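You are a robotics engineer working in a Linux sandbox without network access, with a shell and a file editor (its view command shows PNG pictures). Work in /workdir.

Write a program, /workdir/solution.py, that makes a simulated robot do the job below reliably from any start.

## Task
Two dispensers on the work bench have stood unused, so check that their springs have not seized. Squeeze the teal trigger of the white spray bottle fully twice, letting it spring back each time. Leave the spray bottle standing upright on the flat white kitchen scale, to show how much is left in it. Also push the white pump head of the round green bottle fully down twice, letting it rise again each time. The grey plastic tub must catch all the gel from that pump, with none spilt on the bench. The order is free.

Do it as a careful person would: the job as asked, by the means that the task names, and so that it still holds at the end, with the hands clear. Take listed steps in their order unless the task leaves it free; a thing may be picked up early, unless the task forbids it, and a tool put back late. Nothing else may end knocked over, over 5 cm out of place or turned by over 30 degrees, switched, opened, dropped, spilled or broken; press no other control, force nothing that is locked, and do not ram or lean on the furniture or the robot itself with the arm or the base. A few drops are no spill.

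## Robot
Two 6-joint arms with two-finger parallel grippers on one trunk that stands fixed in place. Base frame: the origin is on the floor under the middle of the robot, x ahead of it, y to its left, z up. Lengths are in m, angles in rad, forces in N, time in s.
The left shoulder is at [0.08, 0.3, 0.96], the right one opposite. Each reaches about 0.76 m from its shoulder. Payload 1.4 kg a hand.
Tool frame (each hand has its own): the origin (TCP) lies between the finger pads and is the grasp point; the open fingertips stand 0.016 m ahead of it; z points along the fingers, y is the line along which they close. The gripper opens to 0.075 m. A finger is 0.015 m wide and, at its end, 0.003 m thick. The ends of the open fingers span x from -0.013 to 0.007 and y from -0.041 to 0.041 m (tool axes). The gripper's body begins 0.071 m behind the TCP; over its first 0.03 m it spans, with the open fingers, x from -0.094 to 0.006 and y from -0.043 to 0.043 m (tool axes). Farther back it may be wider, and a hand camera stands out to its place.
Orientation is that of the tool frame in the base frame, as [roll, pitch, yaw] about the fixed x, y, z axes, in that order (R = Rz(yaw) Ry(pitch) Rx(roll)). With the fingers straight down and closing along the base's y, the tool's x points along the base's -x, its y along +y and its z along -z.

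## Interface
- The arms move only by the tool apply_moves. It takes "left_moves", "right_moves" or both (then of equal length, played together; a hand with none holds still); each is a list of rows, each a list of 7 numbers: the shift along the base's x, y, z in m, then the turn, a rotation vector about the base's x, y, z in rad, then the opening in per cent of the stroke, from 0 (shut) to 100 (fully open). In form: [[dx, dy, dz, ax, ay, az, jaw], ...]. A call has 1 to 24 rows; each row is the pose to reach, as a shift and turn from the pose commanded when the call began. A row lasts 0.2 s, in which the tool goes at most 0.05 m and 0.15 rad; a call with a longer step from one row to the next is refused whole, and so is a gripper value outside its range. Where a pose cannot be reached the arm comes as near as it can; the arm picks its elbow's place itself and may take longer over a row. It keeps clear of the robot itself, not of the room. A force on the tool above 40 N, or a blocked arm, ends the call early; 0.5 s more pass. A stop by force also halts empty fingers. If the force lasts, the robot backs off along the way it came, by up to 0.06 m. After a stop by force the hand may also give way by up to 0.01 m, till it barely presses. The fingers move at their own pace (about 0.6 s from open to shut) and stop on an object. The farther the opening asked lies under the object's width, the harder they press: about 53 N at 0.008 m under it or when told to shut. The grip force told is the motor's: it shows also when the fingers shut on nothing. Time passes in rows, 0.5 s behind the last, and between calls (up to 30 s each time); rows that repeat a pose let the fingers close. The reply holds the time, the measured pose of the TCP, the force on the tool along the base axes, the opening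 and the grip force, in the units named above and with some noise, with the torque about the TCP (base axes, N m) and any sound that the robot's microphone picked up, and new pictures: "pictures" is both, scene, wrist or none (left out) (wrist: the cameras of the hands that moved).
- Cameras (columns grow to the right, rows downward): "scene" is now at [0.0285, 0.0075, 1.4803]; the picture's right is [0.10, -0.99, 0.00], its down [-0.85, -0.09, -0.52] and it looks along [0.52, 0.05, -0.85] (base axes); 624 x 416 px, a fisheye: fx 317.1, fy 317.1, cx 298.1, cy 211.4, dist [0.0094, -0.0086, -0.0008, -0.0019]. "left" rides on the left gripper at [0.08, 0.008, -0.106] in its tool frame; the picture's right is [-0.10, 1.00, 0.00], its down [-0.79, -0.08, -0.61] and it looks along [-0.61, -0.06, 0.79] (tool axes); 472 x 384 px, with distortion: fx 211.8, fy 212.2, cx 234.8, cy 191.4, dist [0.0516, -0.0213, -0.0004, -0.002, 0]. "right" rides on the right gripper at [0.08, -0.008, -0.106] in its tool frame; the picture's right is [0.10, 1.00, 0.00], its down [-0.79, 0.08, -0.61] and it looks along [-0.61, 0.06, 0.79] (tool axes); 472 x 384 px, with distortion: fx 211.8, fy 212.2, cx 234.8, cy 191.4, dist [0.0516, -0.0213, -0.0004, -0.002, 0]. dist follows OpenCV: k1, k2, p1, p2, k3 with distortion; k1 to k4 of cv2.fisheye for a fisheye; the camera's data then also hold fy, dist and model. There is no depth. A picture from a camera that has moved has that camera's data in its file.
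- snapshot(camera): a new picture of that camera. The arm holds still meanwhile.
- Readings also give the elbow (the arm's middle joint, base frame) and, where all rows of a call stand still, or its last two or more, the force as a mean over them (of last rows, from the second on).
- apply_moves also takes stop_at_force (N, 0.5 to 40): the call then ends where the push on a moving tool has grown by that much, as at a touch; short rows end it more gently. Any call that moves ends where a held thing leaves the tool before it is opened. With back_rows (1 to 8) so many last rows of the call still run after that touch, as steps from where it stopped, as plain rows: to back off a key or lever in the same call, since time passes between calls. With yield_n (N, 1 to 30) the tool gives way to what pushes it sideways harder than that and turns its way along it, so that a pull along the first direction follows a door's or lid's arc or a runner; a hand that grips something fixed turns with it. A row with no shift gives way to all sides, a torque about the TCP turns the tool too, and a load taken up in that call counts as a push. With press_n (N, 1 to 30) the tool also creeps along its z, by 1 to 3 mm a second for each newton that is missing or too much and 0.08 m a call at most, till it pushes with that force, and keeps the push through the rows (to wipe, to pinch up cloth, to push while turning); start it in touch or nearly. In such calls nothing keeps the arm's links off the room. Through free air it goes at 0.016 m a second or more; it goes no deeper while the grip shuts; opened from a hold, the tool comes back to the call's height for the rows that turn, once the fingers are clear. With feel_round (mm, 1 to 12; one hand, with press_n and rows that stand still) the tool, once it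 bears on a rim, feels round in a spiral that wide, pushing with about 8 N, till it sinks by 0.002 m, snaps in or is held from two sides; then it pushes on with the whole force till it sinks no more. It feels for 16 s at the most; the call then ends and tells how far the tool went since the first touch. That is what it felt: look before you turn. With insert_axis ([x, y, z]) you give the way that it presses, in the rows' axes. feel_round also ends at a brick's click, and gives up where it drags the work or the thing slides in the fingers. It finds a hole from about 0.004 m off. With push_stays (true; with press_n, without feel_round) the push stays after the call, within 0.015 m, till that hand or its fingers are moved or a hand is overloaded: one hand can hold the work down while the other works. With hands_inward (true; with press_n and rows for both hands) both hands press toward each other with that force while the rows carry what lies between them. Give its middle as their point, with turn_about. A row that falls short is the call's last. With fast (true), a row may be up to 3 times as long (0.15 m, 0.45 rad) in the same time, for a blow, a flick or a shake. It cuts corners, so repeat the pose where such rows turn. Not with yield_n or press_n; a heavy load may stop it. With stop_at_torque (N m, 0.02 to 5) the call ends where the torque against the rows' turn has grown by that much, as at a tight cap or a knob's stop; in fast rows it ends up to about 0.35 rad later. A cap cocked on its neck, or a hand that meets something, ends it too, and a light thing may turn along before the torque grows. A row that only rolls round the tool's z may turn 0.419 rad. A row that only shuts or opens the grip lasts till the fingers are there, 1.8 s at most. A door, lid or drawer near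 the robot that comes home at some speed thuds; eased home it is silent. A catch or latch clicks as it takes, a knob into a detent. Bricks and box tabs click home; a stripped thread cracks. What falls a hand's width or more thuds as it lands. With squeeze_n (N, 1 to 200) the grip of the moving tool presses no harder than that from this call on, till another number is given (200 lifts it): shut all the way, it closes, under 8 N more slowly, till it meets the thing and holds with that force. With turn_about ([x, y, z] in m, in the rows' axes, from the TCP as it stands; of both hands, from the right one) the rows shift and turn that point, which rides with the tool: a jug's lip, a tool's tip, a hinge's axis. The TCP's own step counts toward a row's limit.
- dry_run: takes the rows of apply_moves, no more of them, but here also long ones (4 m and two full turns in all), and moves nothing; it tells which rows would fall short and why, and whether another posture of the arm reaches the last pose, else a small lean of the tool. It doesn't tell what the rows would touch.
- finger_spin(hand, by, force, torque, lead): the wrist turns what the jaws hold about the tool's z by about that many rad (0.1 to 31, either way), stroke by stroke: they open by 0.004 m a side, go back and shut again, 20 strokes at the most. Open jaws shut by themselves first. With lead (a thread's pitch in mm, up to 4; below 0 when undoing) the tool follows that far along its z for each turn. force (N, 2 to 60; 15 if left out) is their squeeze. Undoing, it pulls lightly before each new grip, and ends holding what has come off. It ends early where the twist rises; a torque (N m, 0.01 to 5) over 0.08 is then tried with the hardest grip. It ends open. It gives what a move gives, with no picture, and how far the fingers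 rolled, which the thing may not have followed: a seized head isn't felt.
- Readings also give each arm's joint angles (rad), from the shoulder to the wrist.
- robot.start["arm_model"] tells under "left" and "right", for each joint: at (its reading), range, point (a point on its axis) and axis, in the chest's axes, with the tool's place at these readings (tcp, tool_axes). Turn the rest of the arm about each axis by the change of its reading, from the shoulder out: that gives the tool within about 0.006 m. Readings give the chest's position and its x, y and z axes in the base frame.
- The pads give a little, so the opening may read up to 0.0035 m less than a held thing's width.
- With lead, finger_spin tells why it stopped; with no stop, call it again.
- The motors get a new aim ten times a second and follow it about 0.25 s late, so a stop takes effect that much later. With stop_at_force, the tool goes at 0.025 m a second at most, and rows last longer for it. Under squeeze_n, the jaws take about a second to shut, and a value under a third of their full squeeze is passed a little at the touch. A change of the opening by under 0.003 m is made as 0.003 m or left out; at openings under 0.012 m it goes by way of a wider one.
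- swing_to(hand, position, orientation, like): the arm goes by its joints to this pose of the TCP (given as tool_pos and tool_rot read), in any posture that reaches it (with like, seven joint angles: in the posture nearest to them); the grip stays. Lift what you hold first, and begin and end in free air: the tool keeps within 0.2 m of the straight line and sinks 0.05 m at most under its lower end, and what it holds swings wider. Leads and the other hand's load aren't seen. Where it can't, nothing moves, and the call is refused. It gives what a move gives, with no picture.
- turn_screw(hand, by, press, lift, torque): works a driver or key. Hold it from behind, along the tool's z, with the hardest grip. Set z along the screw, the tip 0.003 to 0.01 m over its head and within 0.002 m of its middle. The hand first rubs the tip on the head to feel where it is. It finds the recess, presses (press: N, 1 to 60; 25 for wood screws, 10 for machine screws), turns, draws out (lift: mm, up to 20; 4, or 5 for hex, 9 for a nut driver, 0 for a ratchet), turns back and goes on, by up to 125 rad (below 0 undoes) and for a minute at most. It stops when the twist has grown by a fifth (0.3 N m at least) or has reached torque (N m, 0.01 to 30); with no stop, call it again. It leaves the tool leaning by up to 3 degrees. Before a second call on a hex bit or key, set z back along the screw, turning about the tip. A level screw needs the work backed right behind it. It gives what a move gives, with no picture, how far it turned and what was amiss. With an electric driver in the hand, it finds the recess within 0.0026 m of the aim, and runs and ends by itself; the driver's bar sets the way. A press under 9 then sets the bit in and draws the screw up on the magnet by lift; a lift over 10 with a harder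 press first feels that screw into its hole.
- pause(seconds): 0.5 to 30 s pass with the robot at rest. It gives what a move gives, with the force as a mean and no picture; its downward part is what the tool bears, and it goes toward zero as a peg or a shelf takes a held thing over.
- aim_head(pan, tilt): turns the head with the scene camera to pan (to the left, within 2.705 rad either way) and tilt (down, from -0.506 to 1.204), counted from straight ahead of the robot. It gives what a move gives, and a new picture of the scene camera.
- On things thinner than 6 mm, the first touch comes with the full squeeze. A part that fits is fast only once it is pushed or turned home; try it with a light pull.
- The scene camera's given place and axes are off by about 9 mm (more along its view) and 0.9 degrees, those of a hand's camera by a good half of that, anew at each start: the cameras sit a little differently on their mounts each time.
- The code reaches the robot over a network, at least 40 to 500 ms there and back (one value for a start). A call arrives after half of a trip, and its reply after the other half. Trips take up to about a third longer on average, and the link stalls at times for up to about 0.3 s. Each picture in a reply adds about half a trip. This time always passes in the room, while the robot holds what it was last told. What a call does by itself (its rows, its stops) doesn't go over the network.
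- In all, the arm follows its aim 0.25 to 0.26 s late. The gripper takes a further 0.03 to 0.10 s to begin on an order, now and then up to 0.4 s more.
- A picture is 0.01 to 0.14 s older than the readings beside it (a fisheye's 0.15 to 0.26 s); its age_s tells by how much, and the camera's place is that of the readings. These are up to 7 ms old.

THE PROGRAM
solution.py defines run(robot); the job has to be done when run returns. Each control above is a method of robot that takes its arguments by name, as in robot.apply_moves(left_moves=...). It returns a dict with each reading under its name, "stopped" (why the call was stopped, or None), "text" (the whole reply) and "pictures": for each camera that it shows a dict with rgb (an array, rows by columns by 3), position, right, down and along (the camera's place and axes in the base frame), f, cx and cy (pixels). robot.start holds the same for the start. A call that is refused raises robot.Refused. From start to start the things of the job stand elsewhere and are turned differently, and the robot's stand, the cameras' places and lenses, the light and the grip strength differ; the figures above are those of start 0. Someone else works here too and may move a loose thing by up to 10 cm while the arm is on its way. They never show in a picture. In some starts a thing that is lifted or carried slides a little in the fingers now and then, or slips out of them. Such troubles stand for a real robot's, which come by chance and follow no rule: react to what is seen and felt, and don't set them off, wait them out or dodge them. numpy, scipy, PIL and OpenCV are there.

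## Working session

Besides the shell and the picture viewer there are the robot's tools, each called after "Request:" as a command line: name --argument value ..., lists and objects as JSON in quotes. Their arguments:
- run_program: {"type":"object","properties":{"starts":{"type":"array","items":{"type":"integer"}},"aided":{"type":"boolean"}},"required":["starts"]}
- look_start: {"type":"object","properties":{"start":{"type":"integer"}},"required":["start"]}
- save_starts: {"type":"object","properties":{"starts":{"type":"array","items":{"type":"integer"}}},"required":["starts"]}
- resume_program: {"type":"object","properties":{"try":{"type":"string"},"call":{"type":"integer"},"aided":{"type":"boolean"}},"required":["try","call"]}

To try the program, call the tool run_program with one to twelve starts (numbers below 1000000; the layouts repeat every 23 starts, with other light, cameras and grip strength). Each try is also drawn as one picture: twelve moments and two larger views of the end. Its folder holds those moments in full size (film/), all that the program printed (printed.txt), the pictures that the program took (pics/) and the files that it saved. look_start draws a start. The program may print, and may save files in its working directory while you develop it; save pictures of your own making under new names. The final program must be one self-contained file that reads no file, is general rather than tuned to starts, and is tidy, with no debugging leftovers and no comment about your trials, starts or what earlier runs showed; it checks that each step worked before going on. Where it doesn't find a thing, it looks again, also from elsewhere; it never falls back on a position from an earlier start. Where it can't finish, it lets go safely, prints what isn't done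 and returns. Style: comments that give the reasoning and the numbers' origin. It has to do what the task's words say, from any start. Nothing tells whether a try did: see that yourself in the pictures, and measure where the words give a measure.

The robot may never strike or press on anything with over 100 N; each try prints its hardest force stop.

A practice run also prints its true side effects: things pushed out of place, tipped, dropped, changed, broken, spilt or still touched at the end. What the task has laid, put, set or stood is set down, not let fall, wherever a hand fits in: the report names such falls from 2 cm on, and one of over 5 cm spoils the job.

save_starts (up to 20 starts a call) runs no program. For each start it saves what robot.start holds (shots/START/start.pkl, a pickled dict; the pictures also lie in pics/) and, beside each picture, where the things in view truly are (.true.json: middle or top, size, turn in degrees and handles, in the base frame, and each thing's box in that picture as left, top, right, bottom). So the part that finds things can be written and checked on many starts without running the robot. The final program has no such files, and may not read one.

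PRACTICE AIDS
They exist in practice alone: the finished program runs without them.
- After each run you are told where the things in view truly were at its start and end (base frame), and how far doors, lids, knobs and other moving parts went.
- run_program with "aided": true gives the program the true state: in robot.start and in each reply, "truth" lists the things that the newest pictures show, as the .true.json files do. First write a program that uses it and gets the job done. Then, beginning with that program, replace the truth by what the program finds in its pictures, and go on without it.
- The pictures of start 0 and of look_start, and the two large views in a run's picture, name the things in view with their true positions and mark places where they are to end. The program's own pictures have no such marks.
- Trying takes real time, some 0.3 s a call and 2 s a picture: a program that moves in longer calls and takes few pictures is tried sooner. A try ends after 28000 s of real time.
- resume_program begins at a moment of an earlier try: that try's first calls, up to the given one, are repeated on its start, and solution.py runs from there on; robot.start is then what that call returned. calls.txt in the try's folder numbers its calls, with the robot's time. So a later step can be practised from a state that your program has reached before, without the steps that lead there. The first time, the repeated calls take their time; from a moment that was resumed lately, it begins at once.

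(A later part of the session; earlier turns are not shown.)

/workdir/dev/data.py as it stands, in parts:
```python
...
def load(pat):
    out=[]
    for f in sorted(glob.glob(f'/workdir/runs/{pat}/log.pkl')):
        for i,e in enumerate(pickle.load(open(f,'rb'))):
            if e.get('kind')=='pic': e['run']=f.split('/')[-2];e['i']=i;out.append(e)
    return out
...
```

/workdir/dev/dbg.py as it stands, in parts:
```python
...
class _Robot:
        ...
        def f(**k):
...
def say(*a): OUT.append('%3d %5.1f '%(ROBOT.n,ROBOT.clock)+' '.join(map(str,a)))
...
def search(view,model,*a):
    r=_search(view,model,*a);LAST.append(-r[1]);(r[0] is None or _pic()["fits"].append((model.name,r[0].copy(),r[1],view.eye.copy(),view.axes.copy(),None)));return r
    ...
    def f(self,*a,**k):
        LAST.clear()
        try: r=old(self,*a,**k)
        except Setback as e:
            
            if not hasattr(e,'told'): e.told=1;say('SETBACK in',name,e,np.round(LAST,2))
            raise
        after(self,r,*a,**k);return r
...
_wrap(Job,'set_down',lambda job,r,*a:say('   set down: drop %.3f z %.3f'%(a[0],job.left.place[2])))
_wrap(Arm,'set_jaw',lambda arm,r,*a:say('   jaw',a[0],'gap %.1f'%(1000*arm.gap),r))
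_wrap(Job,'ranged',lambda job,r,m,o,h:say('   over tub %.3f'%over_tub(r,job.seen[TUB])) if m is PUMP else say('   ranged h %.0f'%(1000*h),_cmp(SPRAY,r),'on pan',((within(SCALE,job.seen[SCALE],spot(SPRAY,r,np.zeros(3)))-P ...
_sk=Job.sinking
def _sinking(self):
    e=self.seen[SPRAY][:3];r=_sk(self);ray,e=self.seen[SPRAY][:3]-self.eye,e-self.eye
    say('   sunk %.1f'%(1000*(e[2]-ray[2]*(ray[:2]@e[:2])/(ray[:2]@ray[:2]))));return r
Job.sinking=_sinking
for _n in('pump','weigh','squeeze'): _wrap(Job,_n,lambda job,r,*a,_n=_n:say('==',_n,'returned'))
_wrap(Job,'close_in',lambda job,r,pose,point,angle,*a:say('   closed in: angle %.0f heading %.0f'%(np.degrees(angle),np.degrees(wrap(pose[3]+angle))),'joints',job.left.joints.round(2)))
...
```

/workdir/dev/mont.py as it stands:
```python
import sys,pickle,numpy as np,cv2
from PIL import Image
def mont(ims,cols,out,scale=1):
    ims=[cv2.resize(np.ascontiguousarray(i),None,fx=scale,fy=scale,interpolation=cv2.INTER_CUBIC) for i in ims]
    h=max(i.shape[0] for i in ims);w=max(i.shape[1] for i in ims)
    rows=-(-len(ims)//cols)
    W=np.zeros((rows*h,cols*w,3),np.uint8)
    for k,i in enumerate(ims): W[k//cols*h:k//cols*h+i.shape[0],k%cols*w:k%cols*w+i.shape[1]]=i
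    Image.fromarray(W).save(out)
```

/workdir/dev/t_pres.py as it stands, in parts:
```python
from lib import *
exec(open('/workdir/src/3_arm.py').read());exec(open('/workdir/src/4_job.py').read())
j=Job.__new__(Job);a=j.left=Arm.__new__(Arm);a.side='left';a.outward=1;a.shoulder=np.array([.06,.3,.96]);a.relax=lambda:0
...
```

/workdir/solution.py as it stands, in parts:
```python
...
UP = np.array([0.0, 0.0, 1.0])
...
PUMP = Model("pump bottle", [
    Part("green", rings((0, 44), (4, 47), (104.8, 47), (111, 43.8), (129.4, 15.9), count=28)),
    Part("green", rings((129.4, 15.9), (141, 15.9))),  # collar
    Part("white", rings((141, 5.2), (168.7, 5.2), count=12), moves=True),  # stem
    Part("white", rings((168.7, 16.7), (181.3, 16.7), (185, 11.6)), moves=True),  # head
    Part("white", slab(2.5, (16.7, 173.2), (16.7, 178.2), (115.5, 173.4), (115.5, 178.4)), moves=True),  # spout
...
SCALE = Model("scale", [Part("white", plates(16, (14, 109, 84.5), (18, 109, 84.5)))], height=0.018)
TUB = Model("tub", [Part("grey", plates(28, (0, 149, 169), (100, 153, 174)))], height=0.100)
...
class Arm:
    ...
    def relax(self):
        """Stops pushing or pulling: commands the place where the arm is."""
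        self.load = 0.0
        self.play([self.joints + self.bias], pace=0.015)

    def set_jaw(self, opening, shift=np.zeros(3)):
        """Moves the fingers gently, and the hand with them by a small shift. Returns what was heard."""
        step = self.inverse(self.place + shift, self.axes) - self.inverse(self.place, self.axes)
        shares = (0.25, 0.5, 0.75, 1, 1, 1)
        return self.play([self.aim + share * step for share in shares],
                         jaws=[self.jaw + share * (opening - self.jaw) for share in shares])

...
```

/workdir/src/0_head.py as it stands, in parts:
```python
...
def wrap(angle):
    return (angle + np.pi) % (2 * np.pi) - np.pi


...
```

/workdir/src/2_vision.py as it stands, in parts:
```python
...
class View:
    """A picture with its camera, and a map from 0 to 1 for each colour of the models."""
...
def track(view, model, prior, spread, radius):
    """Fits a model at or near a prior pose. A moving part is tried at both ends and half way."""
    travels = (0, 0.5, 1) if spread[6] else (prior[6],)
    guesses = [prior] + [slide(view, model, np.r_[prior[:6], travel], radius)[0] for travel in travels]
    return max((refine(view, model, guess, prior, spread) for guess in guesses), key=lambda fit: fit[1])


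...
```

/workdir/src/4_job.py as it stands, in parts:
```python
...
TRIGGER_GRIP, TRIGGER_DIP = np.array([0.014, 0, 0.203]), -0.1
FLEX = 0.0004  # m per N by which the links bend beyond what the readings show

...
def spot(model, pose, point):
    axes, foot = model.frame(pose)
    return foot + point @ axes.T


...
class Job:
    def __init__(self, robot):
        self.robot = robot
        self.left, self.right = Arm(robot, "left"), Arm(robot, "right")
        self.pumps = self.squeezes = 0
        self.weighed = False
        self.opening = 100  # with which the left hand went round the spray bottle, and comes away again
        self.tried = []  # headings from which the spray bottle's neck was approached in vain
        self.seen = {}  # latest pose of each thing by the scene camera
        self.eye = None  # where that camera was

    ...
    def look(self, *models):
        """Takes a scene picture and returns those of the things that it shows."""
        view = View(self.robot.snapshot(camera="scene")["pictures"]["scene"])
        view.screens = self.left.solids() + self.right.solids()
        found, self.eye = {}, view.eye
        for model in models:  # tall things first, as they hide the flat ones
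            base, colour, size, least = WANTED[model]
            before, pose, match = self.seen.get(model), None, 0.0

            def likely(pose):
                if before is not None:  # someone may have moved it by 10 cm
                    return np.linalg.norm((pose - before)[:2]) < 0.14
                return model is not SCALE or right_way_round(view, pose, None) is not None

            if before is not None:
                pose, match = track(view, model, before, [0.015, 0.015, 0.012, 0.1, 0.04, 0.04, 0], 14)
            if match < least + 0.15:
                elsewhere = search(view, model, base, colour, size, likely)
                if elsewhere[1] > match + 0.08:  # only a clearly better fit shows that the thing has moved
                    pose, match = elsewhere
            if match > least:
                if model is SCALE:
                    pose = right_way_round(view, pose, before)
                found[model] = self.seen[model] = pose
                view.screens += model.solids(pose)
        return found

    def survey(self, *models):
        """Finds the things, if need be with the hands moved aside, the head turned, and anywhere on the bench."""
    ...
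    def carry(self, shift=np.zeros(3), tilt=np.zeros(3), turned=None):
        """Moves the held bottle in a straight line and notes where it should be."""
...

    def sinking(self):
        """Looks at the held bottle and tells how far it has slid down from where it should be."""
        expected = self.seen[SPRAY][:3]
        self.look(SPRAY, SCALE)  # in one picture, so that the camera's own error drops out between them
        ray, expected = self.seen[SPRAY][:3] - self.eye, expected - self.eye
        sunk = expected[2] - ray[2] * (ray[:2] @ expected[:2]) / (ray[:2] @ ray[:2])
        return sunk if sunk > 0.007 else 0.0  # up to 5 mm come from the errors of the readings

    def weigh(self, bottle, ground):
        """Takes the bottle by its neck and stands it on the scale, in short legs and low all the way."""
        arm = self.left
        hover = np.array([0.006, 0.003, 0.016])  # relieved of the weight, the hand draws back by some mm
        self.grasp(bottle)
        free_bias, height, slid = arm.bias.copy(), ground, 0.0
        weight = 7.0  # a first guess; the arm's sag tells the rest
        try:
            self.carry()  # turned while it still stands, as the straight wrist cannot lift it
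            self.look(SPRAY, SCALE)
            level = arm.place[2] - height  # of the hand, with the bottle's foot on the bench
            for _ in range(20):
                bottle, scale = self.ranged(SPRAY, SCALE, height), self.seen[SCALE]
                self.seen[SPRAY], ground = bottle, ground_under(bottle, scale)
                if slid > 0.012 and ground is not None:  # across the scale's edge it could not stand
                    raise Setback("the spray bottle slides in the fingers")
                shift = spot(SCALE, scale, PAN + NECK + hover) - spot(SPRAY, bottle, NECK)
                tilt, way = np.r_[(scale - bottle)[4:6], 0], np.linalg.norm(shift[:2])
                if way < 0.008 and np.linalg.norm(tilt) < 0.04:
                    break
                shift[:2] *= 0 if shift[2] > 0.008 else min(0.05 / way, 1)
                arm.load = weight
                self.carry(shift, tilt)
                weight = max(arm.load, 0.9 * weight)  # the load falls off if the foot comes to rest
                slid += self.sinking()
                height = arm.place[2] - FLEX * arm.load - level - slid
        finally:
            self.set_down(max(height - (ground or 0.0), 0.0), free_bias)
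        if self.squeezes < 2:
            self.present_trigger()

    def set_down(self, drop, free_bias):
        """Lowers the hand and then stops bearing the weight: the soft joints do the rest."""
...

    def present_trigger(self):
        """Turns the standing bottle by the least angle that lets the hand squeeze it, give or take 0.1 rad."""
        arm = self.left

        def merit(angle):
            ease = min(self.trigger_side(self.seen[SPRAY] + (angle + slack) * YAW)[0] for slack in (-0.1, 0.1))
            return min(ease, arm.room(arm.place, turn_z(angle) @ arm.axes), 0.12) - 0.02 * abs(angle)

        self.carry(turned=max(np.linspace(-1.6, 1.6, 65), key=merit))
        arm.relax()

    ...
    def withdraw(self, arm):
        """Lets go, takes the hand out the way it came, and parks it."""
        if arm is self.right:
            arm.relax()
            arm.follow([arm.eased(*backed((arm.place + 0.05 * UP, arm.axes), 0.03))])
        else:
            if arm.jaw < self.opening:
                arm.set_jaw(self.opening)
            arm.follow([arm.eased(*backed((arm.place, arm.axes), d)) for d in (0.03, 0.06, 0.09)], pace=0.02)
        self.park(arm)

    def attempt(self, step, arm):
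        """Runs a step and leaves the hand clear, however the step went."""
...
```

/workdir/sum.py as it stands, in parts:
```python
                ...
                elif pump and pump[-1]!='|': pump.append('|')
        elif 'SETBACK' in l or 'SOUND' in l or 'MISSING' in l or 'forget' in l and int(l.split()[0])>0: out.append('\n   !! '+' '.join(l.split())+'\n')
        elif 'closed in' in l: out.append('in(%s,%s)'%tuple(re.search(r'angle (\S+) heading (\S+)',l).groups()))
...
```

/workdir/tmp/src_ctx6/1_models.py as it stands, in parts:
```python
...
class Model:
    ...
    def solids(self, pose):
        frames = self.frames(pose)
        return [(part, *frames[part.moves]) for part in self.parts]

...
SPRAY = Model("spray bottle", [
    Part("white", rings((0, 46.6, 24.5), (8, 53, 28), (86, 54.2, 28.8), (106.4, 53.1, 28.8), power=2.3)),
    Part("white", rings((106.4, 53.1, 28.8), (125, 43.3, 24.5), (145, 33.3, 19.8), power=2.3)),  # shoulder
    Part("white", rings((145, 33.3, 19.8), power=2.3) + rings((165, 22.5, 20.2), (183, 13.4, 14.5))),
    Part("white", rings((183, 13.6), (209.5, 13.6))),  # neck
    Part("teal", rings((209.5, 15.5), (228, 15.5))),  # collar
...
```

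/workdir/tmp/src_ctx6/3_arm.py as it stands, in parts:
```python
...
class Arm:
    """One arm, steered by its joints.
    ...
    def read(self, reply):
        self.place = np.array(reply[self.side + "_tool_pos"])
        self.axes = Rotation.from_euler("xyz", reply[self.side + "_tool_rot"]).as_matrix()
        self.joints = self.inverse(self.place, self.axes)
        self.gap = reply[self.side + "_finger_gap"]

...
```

View /workdir/m.png

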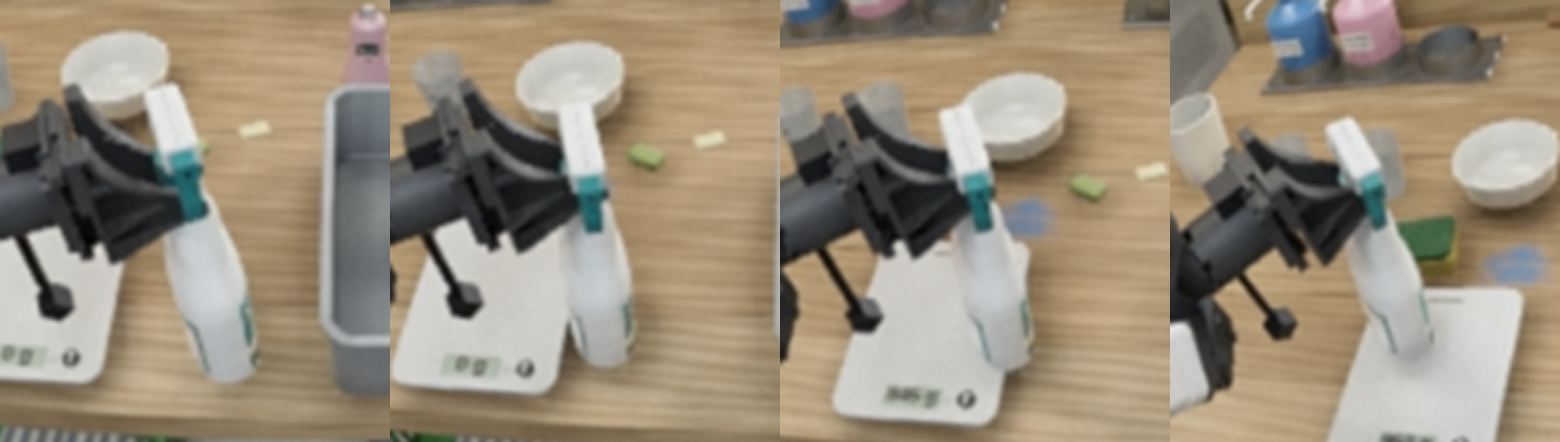

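```bash
cd /workdir/dev && cat > t_lean.py <<'E'
import sys,pickle,glob,time
from lib import *
for f in('3_arm','4_job'): exec(open(f'/workdir/src/{f}.py').read())
from multiprocessing import Pool
def arm(side,res):
    a=Arm.__new__(Arm);a.side=side;a.outward=1 if side=='left' else -1;a.shoulder=np.array([.06,.3*a.outward,.96]);a.read(res);return a
def one(d):
    try: L=pickle.load(open(d+'/log.pkl','rb'))
    except Exception: return ''
    out=[];gaps=[]
    for e in L:
        if e['kind']=='move': res=e['res'];continue
        if e['cam']!='scene' or not e['truth'] or not .02<res['left_finger_gap']<.04: continue
        F=[f for f in e['fits'] if f[0]=='spray bottle' and f[5] is not None]
        if not F: continue
        gaps.append(round(res['left_finger_gap']*1000,1))
        T={t['name']:t for t in (e['truth']['things'] if isinstance(e['truth'],dict) else e['truth'])}.get('spray bottle')
        v=View(e['pic']);v.screens=arm('left',res).solids()+arm('right',res).solids();before=F[0][5]
        p,m=track(v,SPRAY,before,[0.015,0.015,0.012,0.1,0.04,0.04,0],14)
        if m>.8: continue
        t0=time.time()
        fits=[track(v,SPRAY,before+np.r_[0,0,-down,0,lx,ly,0],[0.02,0.02,0.02,0.15,0.08,0.08,0],20) for down in(.02,.05) for lx,ly in((0,0),(.15,0),(-.15,0),(0,.15),(0,-.15))]
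        q,n=max(fits,key=lambda f:f[1])
        def show(p): return '%s lean %s yaw %.0f'%(((spot(SPRAY,p,np.array([0,0,.135]))-T['centre'])*1000).round(),np.degrees(p[4:6]).round(),np.degrees(wrap(p[3]-np.pi-np.radians(T['yaw']))))
        out.append('%s %3d tilt %2d | %.2f %s | %.2f %s %s %.1fs'%(d[-11:],e['n'],T['tilt'],m,show(p),n,show(q),'<<<' if n>m+.08 else '',time.time()-t0))
    return '\n'.join(out+[d[-11:]+' gaps '+str(gaps[:14])]*('-g' in sys.argv))
with Pool(6) as P:
    for o in P.imap(one,sorted(sum((glob.glob(f'/workdir/runs/{p}*') for p in sys.argv[1:]),[]))):
        if o: print(o,flush=True)
E
python t_lean.py 025 026 028 03 > /workdir/tmp/lean.txt; wc -l /workdir/tmp/lean.txt; grep '<<<' /workdir/tmp/lean.txt;echo; grep -v '<<<' /workdir/tmp/lean.txt | head -12; grep -h "carried" /workdir/runs/03[12]*/trace.txt | awk '{printf "%s%s", ($4=="[]" && $5=="{}")?"\n":" ", $NF}'
```

```text
68 /workdir/tmp/lean.txt
026_start70  68 tilt  0 | 0.25 [-15.  -4.  45.] lean [-1. -1.] yaw 0 | 0.95 [-7. 10. -1.] lean [-0.  0.] yaw -0 <<< 2.8s
031_start39  66 tilt  4 | 0.16 [-7. 10. 79.] lean [ 1. -1.] yaw 3 | 0.82 [-14.   8.  19.] lean [ 2. -4.] yaw -0 <<< 2.5s
032_start86  78 tilt  9 | 0.38 [-16. -10.   2.] lean [3. 2.] yaw 3 | 0.86 [ 20.  10. -20.] lean [ 8. -2.] yaw 1 <<< 2.7s
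032_start86  82 tilt  9 | 0.44 [-10.  -6.   2.] lean [0. 0.] yaw 8 | 0.79 [13.  7. -9.] lean [ 8. -4.] yaw 1 <<< 2.2s
032_start86  86 tilt 11 | 0.45 [-17. -12.  -7.] lean [2. 0.] yaw 7 | 0.83 [ 18.  10. -17.] lean [ 9. -5.] yaw 1 <<< 1.3s
032_start86  90 tilt 12 | 0.41 [-16. -10.  -2.] lean [1. 1.] yaw 9 | 0.78 [  8.   5. -10.] lean [ 9. -4.] yaw 1 <<< 1.1s
032_start86  94 tilt 12 | 0.39 [-15. -10.  -3.] lean [2. 1.] yaw 8 | 0.81 [ 12.   8. -11.] lean [10. -5.] yaw 1 <<< 1.0s

025_start46  90 tilt  1 | 0.74 [-1. -4. -3.] lean [-0.  0.] yaw -1 | 0.75 [ 2. -3. -5.] lean [-1.  0.] yaw -0  2.6s
025_start46  92 tilt  0 | 0.78 [ 3. -3. -5.] lean [ 1. -0.] yaw -0 | 0.76 [ 13.   1. -10.] lean [ 1. -1.] yaw -1  2.6s
025_start46  94 tilt  0 | 0.75 [ 5. -2. -6.] lean [ 0. -0.] yaw -1 | 0.74 [ 9.  0. -9.] lean [ 0. -0.] yaw -1  2.4s
025_start48 154 tilt  1 | 0.77 [20. 10. -8.] lean [ 0. -2.] yaw -0 | 0.80 [ 26.  14. -15.] lean [-0. -1.] yaw -0  2.2s
025_start52  82 tilt  1 | 0.79 [10.  5. -2.] lean [0. 0.] yaw 1 | 0.81 [25.  9. -6.] lean [ 1. -3.] yaw 1  2.6s
026_start56  76 tilt  0 | 0.79 [ 21. -17.   7.] lean [-0. -1.] yaw -0 | 0.77 [ 23. -17.   5.] lean [-0. -1.] yaw -0  2.7s
026_start56  78 tilt  1 | 0.78 [ 22. -19.   4.] lean [-0. -1.] yaw -2 | 0.80 [ 33. -17.  -9.] lean [-1.  0.] yaw -2  2.7s
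026_start56  82 tilt  0 | 0.76 [ 23. -18.   6.] lean [ 1. -1.] yaw -1 | 0.77 [ 25. -17.   4.] lean [ 1. -1.] yaw -1  2.6s
026_start57 117 tilt  1 | 0.74 [-3. 11. 15.] lean [ 0. -0.] yaw -0 | 0.76 [ 2. 13.  9.] lean [-0.  1.] yaw -0  2.6s
026_start57 119 tilt  1 | 0.65 [-5. 12. 16.] lean [ 0. -1.] yaw 1 | 0.68 [ 0. 14. 11.] lean [ 0. -0.] yaw 1  2.4s
026_start57 121 tilt  2 | 0.73 [-6. 12. 17.] lean [ 1. -1.] yaw 1 | 0.74 [15. 23. 11.] lean [ 3. -5.] yaw 2  2.2s
026_start57 123 tilt  2 | 0.75 [-11.  11.  22.] lean [ 1. -1.] yaw 0 | 0.79 [ 1. 17. 20.] lean [ 2. -4.] yaw 2  2.6s

31.4 31.0 31.0 31.0 31.0 30.7 30.7
30.4 30.4 30.4 30.4 30.4 30.4 30.4 30.4
30.0 30.0 30.0 30.0 30.0 30.0
30.1 30.1 30.1 30.1 30.1 30.1 30.1
30.0 24.0
30.3 30.3 30.3 30.3 30.3 30.3 30.3
30.4 30.4 30.4 30.4 29.9 29.9 29.9 29.9
30.8 31.6
30.2 30.2 30.2 30.2 30.2 30.2 30.2
30.2 30.2 30.2 30.2 30.2 30.2 30.2 30.2
30.8 30.8 30.8 30.8 30.8 30.8 30.8
30.2 30.2 30.2 30.2 30.2 30.2 30.2
31.3 31.3 31.3 31.3 31.3 31.3 30.9
30.5 30.5 30.5 29.7 29.7 29.7 29.4 29.4
29.7 29.7 29.7 29.7 29.7 29.7 29.7
30.5 30.5 34.3 34.3 34.0 33.5 33.3 32.5
```

```bash
cd /workdir && python - <<'E'
def rep(f,a,b):
    s=open(f).read();assert s.count(a)==1,(f,a,s.count(a));open(f,'w').write(s.replace(a,b))
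J='src/4_job.py'
rep(J,'''FLEX = 0.0004 ''','''# How the bottle may have slid and swung in the fingers, as changes of its pose.
SLIDES = [np.array([0, 0, -down, 0, *lean, 0]) for down in (0.02, 0.05)
          for lean in ((0, 0), (0.15, 0), (-0.15, 0), (0, 0.15), (0, -0.15))]
FLEX = 0.0004 ''')
rep(J,'''                elsewhere = search(view, model, base, colour, size, likely)
                if elsewhere[1] > match + 0.08:  # only a clearly better fit shows that the thing has moved
                    pose, match = elsewhere
''','''                others = [search(view, model, base, colour, size, likely)]
                if model is SPRAY and before is not None:
                    others += [track(view, model, before + slid, [0.02] * 3 + [0.15, 0.08, 0.08, 0], 20) for slid in SLIDES]
                other = max(others, key=lambda fit: fit[1])
                if other[1] > match + 0.08:  # only a clearly better fit shows that the thing has moved
                    pose, match = other
''')
rep(J,'''        self.tried = []  #''','''        self.neck_level = None  # height of the left hand at the neck of the bottle that it has set down
        self.tried = []  #''')
rep(J,'''    def sinking(self):
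        """Looks at the held bottle and tells how far it has slid down from where it should be."""
        expected = self.seen[SPRAY][:3]
        self.look(SPRAY, SCALE)  # in one picture, so that the camera's own error drops out between them
''','''    def sinking(self, gap):
        """Looks at the held bottle and tells how far it has slid down since the fingers had this gap."""
        expected = self.seen[SPRAY][:3]
        if SPRAY not in self.look(SPRAY, SCALE):  # in one picture, so that the camera's own error drops out
            return 0.025 * (abs(self.left.gap - gap) > 0.0012)  # the fingers have left the neck for the collar
''')
rep(J,'''        weight = 7.0  # a first guess; the arm's sag tells the rest
        try:
            self.carry()  # turned while it still stands, as the straight wrist cannot lift it
            self.look(SPRAY, SCALE)
            level = arm.place[2] - height  # of the hand, with the bottle's foot on the bench
''','''        weight = 7.0  # a first guess; the arm's sag tells the rest
        self.carry()  # turned while it still stands, as the straight wrist cannot lift it
        self.look(SPRAY, SCALE)
        level = arm.place[2] - height  # of the hand, with the bottle's foot on the bench
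        try:
''')
rep(J,'''                arm.load = weight
''','''                arm.load, gap = weight, arm.gap
''')
rep(J,'slid += self.sinking()','slid += self.sinking(gap)')
rep(J,'''            self.set_down(max(height - (ground or 0.0), 0.0), free_bias)
''','''            self.set_down(max(height - (ground or 0.0), 0.0), free_bias)
            if arm.gap > 0.012:
                self.neck_level = level + (ground or 0.0)
                self.straighten()
''')
rep(J,'''    def present_trigger(self):''','''    def straighten(self):
        """Rights the bottle about its foot if it has swung in the fingers; let go, it might topple."""
        for _ in range(3):
            if SPRAY not in self.look(SPRAY, SCALE):
                break
            tilt = np.r_[(self.seen[SCALE] - self.seen[SPRAY])[4:6], 0]
            if np.linalg.norm(tilt) < 0.06:
                break
            self.carry(np.cross(tilt, SPRAY.height * UP), tilt, turned=0.0)
            self.left.relax()

    def present_trigger(self):''')
rep(J,'''            if arm.jaw < self.opening:
                arm.set_jaw(self.opening)
''','''            if arm.jaw < self.opening:
                # After a slide the fingers lie under the bottle's head and would hook it, so they go back down.
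                down = 0.0 if self.neck_level is None else max(arm.place[2] - self.neck_level, 0.0)
                arm.jaw, self.neck_level = min(arm.gap / 0.00075, self.opening), None
                arm.set_jaw(self.opening, -down * UP)
''')
s=open('dev/dbg.py').read()
s=s.replace('def _sinking(self):\n    e=self.seen[SPRAY][:3];r=_sk(self)','def _sinking(self,gap):\n    e=self.seen[SPRAY][:3];r=_sk(self,gap)')
s=s.replace("for _n in('pump','weigh','squeeze')","for _n in('pump','weigh','squeeze','straighten')")
s=s.replace("say('   jaw',a[0],'gap %.1f'%(1000*arm.gap),r)","say('   jaw',a[0],'gap %.1f'%(1000*arm.gap),r,'' if len(a)<2 or not a[1][2]<-.005 else 'down%.0f'%(-1000*a[1][2]))")
open('dev/dbg.py','w').write(s)
E
cat > dev/inject.py <<'E'

# ---- development only: my own imitation of a slide, by loosening the grip during one leg
import random as _rnd
_INJ={'n':0}
_carry=Job.carry
def _carry2(self,*a,**k):
    if 'leg' not in _INJ:
        r=_rnd.Random(float(np.sum(ROBOT.start['pictures']['scene']['rgb'])));_INJ['leg']=r.choice(LEGS);_INJ['f']=r.choice([1,2,3]);_INJ['mid']=r.random()<.6
    hit=self.left.load>0 and _INJ['n']==_INJ['leg']
    if self.left.load>0: _INJ['n']+=1
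    still=lambda f,n=3:self.left.read(ROBOT.apply_moves(left_moves=[[0,0,0,0,0,0,0]]*n,squeeze_n=f))
    if hit and _INJ['mid']: still(_INJ['f'],1)
    _carry(self,*a,**k)
    if hit:
        p=self.left.place.copy()
        if not _INJ['mid']: still(_INJ['f'],5)
        still(200,5);say('   INJECTED',_INJ,'gap %.1f'%(1000*self.left.gap),'z %.3f'%self.left.place[2])
        self.seen[SPRAY]=self.seen[SPRAY]+np.r_[self.left.place-p,np.zeros(4)]
Job.carry=_carry2
# the pump is left out, to save time
_init=Job.__init__
def _init2(self,robot): _init(self,robot);self.pumps=2;self.robot.aim_head(pan=0,tilt=.8)
Job.__init__=_init2
_ss=Job.spray_step
def _ss2(self):
    if TUB not in self.seen: self.survey(PUMP,TUB)
    if self.weighed or _INJ['n']>_INJ.get('leg',99): self.squeezes=2
    _ss(self)
Job.spray_step=_ss2
E
cat > build.sh <<'E'
cd /workdir; cat src/[0-9]_*.py > solution.py; [ -n "$1" ] && cat dev/dbg.py >> solution.py; [ "$1" = i ] && { echo "LEGS=$2" >> solution.py; cat dev/inject.py >> solution.py; }; python -m py_compile solution.py
E
sed -i "s/'MISSING' in l or/'INJECTED' in l or 'spray MISSING' in l or/" sum.py
sh build.sh i "[1,2,3]"; sed -n '/def weigh/,/def present_trigger/p' src/4_job.py
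```

```text
    def weigh(self, bottle, ground):
        """Takes the bottle by its neck and stands it on the scale, in short legs and low all the way."""
        arm = self.left
        hover = np.array([0.006, 0.003, 0.016])  # relieved of the weight, the hand draws back by some mm
        self.grasp(bottle)
        free_bias, height, slid = arm.bias.copy(), ground, 0.0
        weight = 7.0  # a first guess; the arm's sag tells the rest
        self.carry()  # turned while it still stands, as the straight wrist cannot lift it
        self.look(SPRAY, SCALE)
        level = arm.place[2] - height  # of the hand, with the bottle's foot on the bench
        try:
            for _ in range(20):
                bottle, scale = self.ranged(SPRAY, SCALE, height), self.seen[SCALE]
                self.seen[SPRAY], ground = bottle, ground_under(bottle, scale)
                if slid > 0.012 and ground is not None:  # across the scale's edge it could not stand
                    raise Setback("the spray bottle slides in the fingers")
                shift = spot(SCALE, scale, PAN + NECK + hover) - spot(SPRAY, bottle, NECK)
                tilt, way = np.r_[(scale - bottle)[4:6], 0], np.linalg.norm(shift[:2])
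                if way < 0.008 and np.linalg.norm(tilt) < 0.04:
                    break
                shift[:2] *= 0 if shift[2] > 0.008 else min(0.05 / way, 1)
                arm.load, gap = weight, arm.gap
                self.carry(shift, tilt)
                weight = max(arm.load, 0.9 * weight)  # the load falls off if the foot comes to rest
                slid += self.sinking(gap)
                height = arm.place[2] - FLEX * arm.load - level - slid
        finally:
            self.set_down(max(height - (ground or 0.0), 0.0), free_bias)
            if arm.gap > 0.012:
                self.neck_level = level + (ground or 0.0)
                self.straighten()
        if self.squeezes < 2:
            self.present_trigger()

    def set_down(self, drop, free_bias):
        """Lowers the hand and then stops bearing the weight: the soft joints do the rest."""
        arm = self.left
        if arm.gap > 0.012:  # not if it has slipped out
            goal = arm.inverse(arm.place - (drop + FLEX * arm.load) * UP, arm.axes)
            arm.play([goal + arm.bias + 0.7 * arm.load * arm.give(goal), goal + free_bias, goal + free_bias], pace=0.01)
            self.seen[SPRAY] = self.seen[SPRAY] - np.r_[drop * UP, np.zeros(4)]
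        arm.bias = free_bias
        arm.relax()

    def straighten(self):
        """Rights the bottle about its foot if it has swung in the fingers; let go, it might topple."""
        for _ in range(3):
            if SPRAY not in self.look(SPRAY, SCALE):
                break
            tilt = np.r_[(self.seen[SCALE] - self.seen[SPRAY])[4:6], 0]
            if np.linalg.norm(tilt) < 0.06:
                break
            self.carry(np.cross(tilt, SPRAY.height * UP), tilt, turned=0.0)
            self.left.relax()

    def present_trigger(self):
```

Request:
run_program --starts '[86,109,82,83]' --aided true

```text
start 86: the program ran to its end; ended at 386 s after 209 calls; force stops 0; side effects: spray tipped; picture: runs/033_start86/film.png
truly, at the start (base frame, m): spray bottle trigger middle [0.385, 0.101, 1.085], turned to -0.0 degrees (shut 0.0, open 20.0); spray bottle middle [0.418, 0.118, 0.995], turned 28.0 degrees; kitchen scale pan top [0.498, 0.31, 0.878], turned -90.0 degrees; stain gel pump middle [0.542, -0.1, 1.038], slid to -0.0 (shut 0.0, open 0.013); kitchen scale tare button middle [0.394, 0.255, 0.879], slid to -0.0 (shut 0.0, open 0.002); drip tub middle [0.52, -0.15, 0.91], turned 90.0 degrees; kitchen scale middle [0.48, 0.31, 0.869], turned -90.0 degrees; stain gel pump bottle middle [0.52, -0.1, 0.934], turned 90.0 degrees; sponge middle [0.65, 0.37, 0.876]; rubber stamp middle [0.67, -0.51, 0.899], turned -90.0 degrees; knitted wool mat middle [0.828, -0.178, 0.863], its own corners [[0.919, -0.275, 0.863], [0.911, -0.078, 0.863], [0.742, -0.083, 0.863], [0.75, -0.28, 0.863]], 100% lying open; bobble remover middle [0.79, -0.02, 0.914], turned -90.0 degrees; soap end middle [0.71, 0.11, 0.863], turned 110.0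 degrees; button blank dish middle [0.81, -0.39, 0.867], turned -90.0 degrees
truly, at the end (base frame, m): spray bottle trigger middle [0.328, 0.284, 0.903], turned to -0.0 degrees (shut 0.0, open 20.0); spray bottle middle [0.42, 0.316, 0.905], turned 87.0 degrees; stain gel pump middle [0.542, -0.1, 1.038], slid to -0.0 (shut 0.0, open 0.013); kitchen scale middle [0.48, 0.31, 0.869], turned -90.0 degrees; face cloth middle [0.48, 0.729, 0.863], its own corners [[0.571, 0.622, 0.863], [0.588, 0.818, 0.863], [0.392, 0.833, 0.863], [0.372, 0.64, 0.864]], 100% lying open; sponge middle [0.65, 0.37, 0.876]; rubber stamp middle [0.67, -0.51, 0.899], turned -90.0 degrees; docket pad middle [0.67, -0.37, 0.864], turned -90.0 degrees; drip tub middle [0.52, -0.15, 0.91], turned 90.0 degrees
truly, parts that move: spray bottle trigger turns from 0 (shut) to 20 (open) degrees: -0 at the start, -0 to -0 on the way, -0 at the end; stain gel pump slides from 0 (shut) to 13 (open) mm: -0 at the start, -0 to -0 on the way, -0 at the end; kitchen scale tare button slides from 0 (shut) to 2 (open) mm: -0 at the start, -0 to -0 on the way, -0 at the end; bobble remover switch turns from 0 (shut) to 50 (open) degrees: -0 at the start, -0 to -0 on the way, -0 at the end
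setback: the left arm was stopped: stopped in row 5 (left hand): the held thing left the tool; the commanded pose is now the measured one
setback: cannot find the spray bottle
setback: cannot find the spray bottle
setback: cannot find the spray bottle
setback: cannot find the spray bottle
setback: cannot find the spray bottle
setback: cannot find the spray bottle
setback: cannot find the spray bottle
setback: cannot find the spray bottle
setback: cannot find the spray bottle
setback: cannot find the spray bottle
setback: cannot find the spray bottle
not done: the spray bottle was not seen on the scale

start 109: the program ran to its end; ended at 83 s after 55 calls; force stops 0; side effects: none; picture: runs/033_start109/film.png
truly, at the start (base frame, m): spray bottle trigger middle [0.385, 0.101, 1.085], turned to -0.0 degrees (shut 0.0, open 20.0); spray bottle middle [0.418, 0.118, 0.995], turned 28.0 degrees; kitchen scale pan top [0.498, 0.31, 0.878], turned -90.0 degrees; stain gel pump middle [0.542, -0.1, 1.038], slid to -0.0 (shut 0.0, open 0.013); kitchen scale tare button middle [0.394, 0.255, 0.879], slid to -0.0 (shut 0.0, open 0.002); drip tub middle [0.52, -0.15, 0.91], turned 90.0 degrees; kitchen scale middle [0.48, 0.31, 0.869], turned -90.0 degrees; stain gel pump bottle middle [0.52, -0.1, 0.934], turned 90.0 degrees; sponge middle [0.65, 0.37, 0.876]; rubber stamp middle [0.67, -0.51, 0.899], turned -90.0 degrees; knitted wool mat middle [0.828, -0.178, 0.863], its own corners [[0.919, -0.275, 0.863], [0.911, -0.078, 0.863], [0.742, -0.083, 0.863], [0.75, -0.28, 0.863]], 100% lying open; bobble remover middle [0.79, -0.02, 0.914], turned -90.0 degrees; soap end middle [0.71, 0.11, 0.863], turned 110.0 degrees
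truly, at the end (base frame, m): spray bottle trigger middle [0.475, 0.282, 1.103], turned to -0.0 degrees (shut 0.0, open 20.0); spray bottle middle [0.5, 0.31, 1.013], turned 49.0 degrees; stain gel pump middle [0.542, -0.1, 1.038], slid to -0.0 (shut 0.0, open 0.013); kitchen scale middle [0.48, 0.31, 0.869], turned -90.0 degrees; drip tub middle [0.52, -0.15, 0.91], turned 90.0 degrees; stain gel pump bottle middle [0.52, -0.1, 0.934], turned 90.0 degrees; sponge middle [0.65, 0.37, 0.876]; docket pad middle [0.67, -0.37, 0.864], turned -90.0 degrees; rubber stamp middle [0.67, -0.51, 0.899], turned -90.0 degrees; soap end middle [0.68, 0.18, 0.867], turned 60.0 degrees
truly, parts that move: spray bottle trigger turns from 0 (shut) to 20 (open) degrees: -0 at the start, -0 to -0 on the way, -0 at the end; stain gel pump slides from 0 (shut) to 13 (open) mm: -0 at the start, -0 to -0 on the way, -0 at the end; kitchen scale tare button slides from 0 (shut) to 2 (open) mm: -0 at the start, -0 to -0 on the way, -0 at the end; bobble remover switch turns from 0 (shut) to 50 (open) degrees: -0 at the start, -0 to -0 on the way, -0 at the end
done

start 82: the program ran to its end; ended at 111 s after 70 calls; force stops 0; side effects: none; picture: runs/033_start82/film.png
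truly, at the start (base frame, m): spray bottle trigger middle [0.446, 0.012, 1.085], turned to -0.0 degrees (shut 0.0, open 20.0); spray bottle middle [0.448, 0.049, 0.995], turned 88.0 degrees; kitchen scale pan top [0.498, 0.26, 0.878], turned -90.0 degrees; stain gel pump middle [0.542, -0.15, 1.038], slid to -0.0 (shut 0.0, open 0.013); kitchen scale tare button middle [0.394, 0.205, 0.879], slid to -0.0 (shut 0.0, open 0.002); drip tub middle [0.52, -0.2, 0.91], turned 90.0 degrees; kitchen scale middle [0.48, 0.26, 0.869], turned -90.0 degrees; stain gel pump bottle middle [0.52, -0.15, 0.934], turned 90.0 degrees; sponge middle [0.65, 0.32, 0.876]; rubber stamp middle [0.67, -0.56, 0.899], turned -90.0 degrees; face cloth middle [0.48, 0.679, 0.863], its own corners [[0.571, 0.572, 0.863], [0.588, 0.768, 0.863], [0.392, 0.783, 0.863], [0.372, 0.59, 0.864]], 100% lying open; button blank middle [0.795, -0.436, 0.868], turned 90.0 degrees; knitted wool mat middle [0.828, -0.228, 0.863], its own corners [[0.919, -0.325, 0.863], [0.911, -0.128, 0.863], [0.742, -0.133, 0.863], [0.75, -0.33, 0.863]], 100% lying open; button blank dish middle [0.81, -0.44, 0.867], turned -90.0 degrees
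truly, at the end (base frame, m): spray bottle trigger middle [0.521, 0.229, 1.103], turned to -0.0 degrees (shut 0.0, open 20.0); spray bottle middle [0.502, 0.261, 1.013], turned 120.0 degrees; kitchen scale pan top [0.498, 0.26, 0.878], turned -90.0 degrees; stain gel pump middle [0.542, -0.15, 1.038], slid to -0.0 (shut 0.0, open 0.013); kitchen scale middle [0.48, 0.26, 0.869], turned -90.0 degrees; stain gel pump bottle middle [0.52, -0.15, 0.934], turned 90.0 degrees; drip tub middle [0.52, -0.2, 0.91], turned 90.0 degrees; sponge middle [0.65, 0.32, 0.876]; docket pad middle [0.67, -0.42, 0.864], turned -90.0 degrees
truly, parts that move: spray bottle trigger turns from 0 (shut) to 20 (open) degrees: -0 at the start, -0 to -0 on the way, -0 at the end; stain gel pump slides from 0 (shut) to 13 (open) mm: -0 at the start, -0 to -0 on the way, -0 at the end; kitchen scale tare button slides from 0 (shut) to 2 (open) mm: -0 at the start, -0 to -0 on the way, -0 at the end; bobble remover switch turns from 0 (shut) to 50 (open) degrees: -0 at the start, -0 to -0 on the way, -0 at the end
done

start 83: the program ran to its end; ended at 85 s after 64 calls; force stops 0; side effects: none; picture: runs/033_start83/film.png
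truly, at the start (base frame, m): spray bottle trigger middle [0.505, 0.064, 1.085], turned to -0.0 degrees (shut 0.0, open 20.0); spray bottle middle [0.498, 0.1, 0.995], turned 101.0 degrees; kitchen scale pan top [0.498, 0.26, 0.878], turned -90.0 degrees; stain gel pump middle [0.542, -0.15, 1.038], slid to -0.0 (shut 0.0, open 0.013); drip tub middle [0.52, -0.2, 0.91], turned 90.0 degrees; kitchen scale middle [0.48, 0.26, 0.869], turned -90.0 degrees; stain gel pump bottle middle [0.52, -0.15, 0.934], turned 90.0 degrees; sponge middle [0.65, 0.32, 0.876]; rubber stamp middle [0.67, -0.56, 0.899], turned -90.0 degrees; face cloth middle [0.48, 0.679, 0.863], its own corners [[0.571, 0.572, 0.863], [0.588, 0.768, 0.863], [0.392, 0.783, 0.863], [0.372, 0.59, 0.864]], 100% lying open; button blank middle [0.795, -0.436, 0.868], turned 90.0 degrees; knitted wool mat middle [0.828, -0.228, 0.863], its own corners [[0.919, -0.325, 0.863], [0.911, -0.128, 0.863], [0.742, -0.133, 0.863], [0.75, -0.33, 0.863]], 100% lying open; button blank dish middle [0.81, -0.44, 0.867], turned -90.0 degrees
truly, at the end (base frame, m): spray bottle trigger middle [0.519, 0.227, 1.103], turned to -0.0 degrees (shut 0.0, open 20.0); spray bottle middle [0.499, 0.258, 1.013], turned 122.0 degrees; kitchen scale pan top [0.498, 0.26, 0.878], turned -90.0 degrees; stain gel pump middle [0.542, -0.15, 1.038], slid to -0.0 (shut 0.0, open 0.013); kitchen scale middle [0.48, 0.26, 0.869], turned -90.0 degrees; stain gel pump bottle middle [0.52, -0.15, 0.934], turned 90.0 degrees; drip tub middle [0.52, -0.2, 0.91], turned 90.0 degrees; sponge middle [0.65, 0.32, 0.876]; docket pad middle [0.67, -0.42, 0.864], turned -90.0 degrees
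truly, parts that move: spray bottle trigger turns from 0 (shut) to 20 (open) degrees: -0 at the start, -0 to -0 on the way, -0 at the end; stain gel pump slides from 0 (shut) to 13 (open) mm: -0 at the start, -0 to -0 on the way, -0 at the end; kitchen scale tare button slides from 0 (shut) to 2 (open) mm: -0 at the start, -0 to -0 on the way, -0 at the end; bobble remover switch turns from 0 (shut) to 50 (open) degrees: -0 at the start, -0 to -0 on the way, -0 at the end
done
```

```bash
cd /workdir && python sum.py 033 | uniq | grep -v "^ *$" | uniq | head -40; sed -n '/closed in/,$p' runs/033_start86/trace.txt | grep -v "scale true\|foot on" | cut -c1-200 | head -50
```

```text
033_start109 calls 55 low {'spray': 0.68} | done
  pump 
   in(90,-63) gap30.0 L8.1 s3.8 L8.6 s-0.9 L8.5 s-1.2 L8.2 
   !! 38 58.0 INJECTED {'n': 4, 'leg': 3, 'f': 1, 'mid': True} gap 30.0 z 1.093
 s1.0 L8.3 s-0.9 L8.2 s-0.0 DOWN[ 7 3 17 ] T0.050 [5 1 0 ]
033_start82 calls 70 low {'spray': 0.56} | done
  pump 
   in(13,-79) gap32.2 L8.5 s2.8 L8.5 
   !! 43 71.9 INJECTED {'n': 2, 'leg': 1, 'f': 3, 'mid': True} gap 31.1 z 1.082
 s10.1 L7.3 s-0.1 L7.8 s-0.6 L8.1 s-1.4 L8.5 s0.5 L8.2 s-0.6 DOWN[ 7 5 18 ] T0.0 [5 5 0 ]
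033_start83 calls 64 low {'spray': 0.6} | done
  pump 
   in(4,-75) gap30.0 L9.0 s0.9 L8.2 
   !! 46 61.3 INJECTED {'n': 2, 'leg': 1, 'f': 2, 'mid': True} gap 30.2 z 1.077
 s3.0 L8.2 s-0.8 L8.3 s1.6 L8.3 s0.2 DOWN[ 6 3 16 ] T0.0 [5 4 0 ]
033_start86 calls scale low {'spray': 0.68} | not done: the spray bottle was not seen on the scale
  pump 
   in(90,-62) gap32.8 L8.6 s4.2 L9.0 s0.1 L8.4 
   !! 47 56.9 INJECTED {'n': 3, 'leg': 2, 'f': 1, 'mid': True} gap 30.0 z 1.079
 s4.6 L11.3 s-0.3 L14.0 s-1.2 L14.0 s1.7 DOWN[-1 -2 10 ] T0.0 
   !! 68 83.8 forget left
   !! spray MISSING
 33  40.9    closed in: angle 90 heading -62 joints [-0.07 -0.13  2.49 -0.83 -1.05 -0.05]
 34  43.6    jaw 0 gap 32.8  
 35  44.7    carried [] {} load 0.0 lag [ 0.001  0.007 -0.01  -0.008 -0.002 -0.005] q [-0.04 -0.05  2.44 -0.87 -1.21 -0.06] z 1.048 gap 32.5
 36  44.7 scene [ 0.9  0.  -0. ] 
            spray true [0.418 0.118 1.075] yaw -159 tilt 0 | off [12  6 -7 15 16  3] trav 0.00/-0.00 
            scale MISSING
 36  44.7    ranged h 0 true [0.418 0.118 1.075] yaw -159 tilt 0 | off [13  7 -8 15 16  3] trav 0.00/-0.00 on pan [ -81. -189.  -18.] 0.0
 39  49.0    carried [[0.    0.    0.033]] {} load 8.6 lag [-0.001 -0.053 -0.033 -0.106  0.01   0.004] q [-0.04 -0.11  2.37 -0.77 -1.21 -0.11] z 1.080 gap 31.0
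 40  49.0 scene [0.86 1.  ] 
            spray true [0.417 0.117 1.102] yaw -158 tilt 1 | off [12  7 -6 14 -8 12] trav 0.00/-0.00 
 40  49.0    sunk 4.2
 40  49.0    ranged h 28 true [0.417 0.117 1.102] yaw -158 tilt 1 | off [13  7 -7 14 -8 12] trav 0.00/-0.00 on pan [ -83. -195.   10.] 0.0
 41  50.9    carried [[0.02  0.046 0.005]] {} load 9.0 lag [ 0.002 -0.044 -0.046 -0.111  0.004 -0.006] q [ 0.09 -0.11  2.35 -0.73 -1.2  -0.09] z 1.082 gap 31.0
 42  50.9 scene [0.87 1.  ] 
            spray true [0.439 0.164 1.104] yaw -150 tilt 1 | off [12  7 -7  5 -3 14] trav 0.00/-0.00 
 42  50.9    sunk 0.1
 42  50.9    ranged h 30 true [0.439 0.164 1.104] yaw -150 tilt 1 | off [12  7 -8  5 -3 14] trav 0.00/-0.00 on pan [ -63. -147.   12.] 0.0
 46  55.8    carried [[0.02  0.046 0.003]] {} load 8.4 lag [-0.001 -0.022 -0.049 -0.128  0.002 -0.014] q [ 0.21 -0.09  2.31 -0.71 -1.21 -0.08] z 1.086 gap 30.2
 47  56.9    INJECTED {'n': 3, 'leg': 2, 'f': 1, 'mid': True} gap 30.0 z 1.079
 48  56.9 scene [0.82 0.97] 
            spray true [0.458 0.213 1.095] yaw -143 tilt 3 | off [13  3 -6 17 25 45] trav 0.00/-0.00 
 48  56.9    sunk 4.6
 48  56.9    ranged h 27 true [0.458 0.213 1.095] yaw -143 tilt 3 | off [10  2 -4 17 25 45] trav 0.00/-0.00 on pan [-53. -99.   9.] None
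 51  60.4    carried [[0.022 0.045 0.006]] {} load 11.3 lag [ 0.004 -0.039 -0.082 -0.142  0.024  0.012] q [ 0.32 -0.    2.29 -0.82 -1.2  -0.17] z 1.080 gap 30.0
 52  60.4 scene [ 0.78 -0.73  0.8   0.78  0.59  0.78  0.49  0.78  0.77  0.54  0.75  0.47  1.  ] 
            spray true [0.478 0.253 1.095] yaw -137 tilt 3 | off [11  5 -3  0 -9 39] trav 0.00/-0.00 
 52  60.4    sunk -0.3
 52  60.4    ranged h 27 true [0.478 0.253 1.095] yaw -137 tilt 3 | off [14  7 -6  0 -9 39] trav 0.00/-0.00 on pan [-28. -61.   9.] None
 55  66.5    carried [[0.021 0.045 0.008]] {} load 14.0 lag [-0.005 -0.046 -0.098 -0.2    0.014  0.005] q [ 0.41  0.06  2.2  -0.77 -1.2  -0.14] z 1.081 gap 30.0
 56  66.5 scene [ 0.76 -0.78  0.8   0.82  0.64  0.79  0.62  0.84  0.82  0.79  0.78  0.59  1.  ] 
            spray true [0.499 0.302 1.095] yaw -131 tilt 4 | off [11  6 -3 -6  5 32] trav 0.00/-0.00 
 56  66.5    sunk -1.2
 56  66.5    ranged h 27 true [0.499 0.302 1.095] yaw -131 tilt 4 | off [15  8 -7 -6  5 32] trav 0.00/-0.00 on pan [-4. -9.  9.] 0.018
 59  71.5    carried [[0.006 0.011 0.007]] {} load 14.0 lag [ 0.    -0.039 -0.116 -0.207  0.013 -0.002] q [ 0.43  0.08  2.17 -0.76 -1.2  -0.14] z 1.082 gap 30.0
 60  71.5 scene [0.84 1.  ] 
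            spray true [0.504 0.311 1.095] yaw -130 tilt 4 | off [15  7 -6 -4  1 37] trav 0.00/-0.00 
 60  71.5    sunk 1.7
 60  71.5    ranged h 28 true [0.504 0.311 1.095] yaw -130 tilt 4 | off [15  8 -7 -4  1 37] trav 0.00/-0.00 on pan [-1. -2. 10.] 0.018
 62  76.0    set down: drop 0.010 z 1.073
 63  76.0 scene [0.85 1.  ] 
            spray true [0.506 0.309 1.093] yaw -133 tilt 1 | off [ 14   8 -12  14   5  27] trav 0.00/-0.00 
 63  76.0 == straighten returned
 64  77.2    carried [] {'turned': np.float64(0.0)} load 0.0 lag [ 0.002  0.002  0.012 -0.034  0.007 -0.018] q [ 0.43  0.12  2.17 -0.81 -1.26 -0.1 ] z 1.073 gap 30.0
 65  78.1 == weigh returned
 66  80.0    jaw 66 gap 49.8  down7
 68  83.8   forget left
 73  92.0 scene [ 0.14 -0.17  0.15  0.14  0.14  0.15  0.17  0.2   0.2   0.17  0.24  0.14  0.81 -0.76] 
            spray MISSING 
 79 104.2 scene [ 0.13 -0.18  0.16  0.14  0.12  0.15  0.16  0.19  0.2   0.17  0.23  0.15  0.8  -0.76] 
            spray MISSING 
```

```bash
cd /workdir && python - <<'E'
import pickle,glob
for d in sorted(glob.glob('runs/02[2-9]*')+glob.glob('runs/03*')):
    try: L=pickle.load(open(d+'/log.pkl','rb'))
    except Exception: continue
    for e in L:
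        if e['kind']=='move' and e['res']['stopped']: print(d,e['n'],e['hand'],e['res']['stopped'][:110],e['res'][e['hand']+'_finger_gap'])
E
```

```text
Traceback (most recent call last):
  File "<stdin>", line 6, in <module>
KeyError: 'hand'
```

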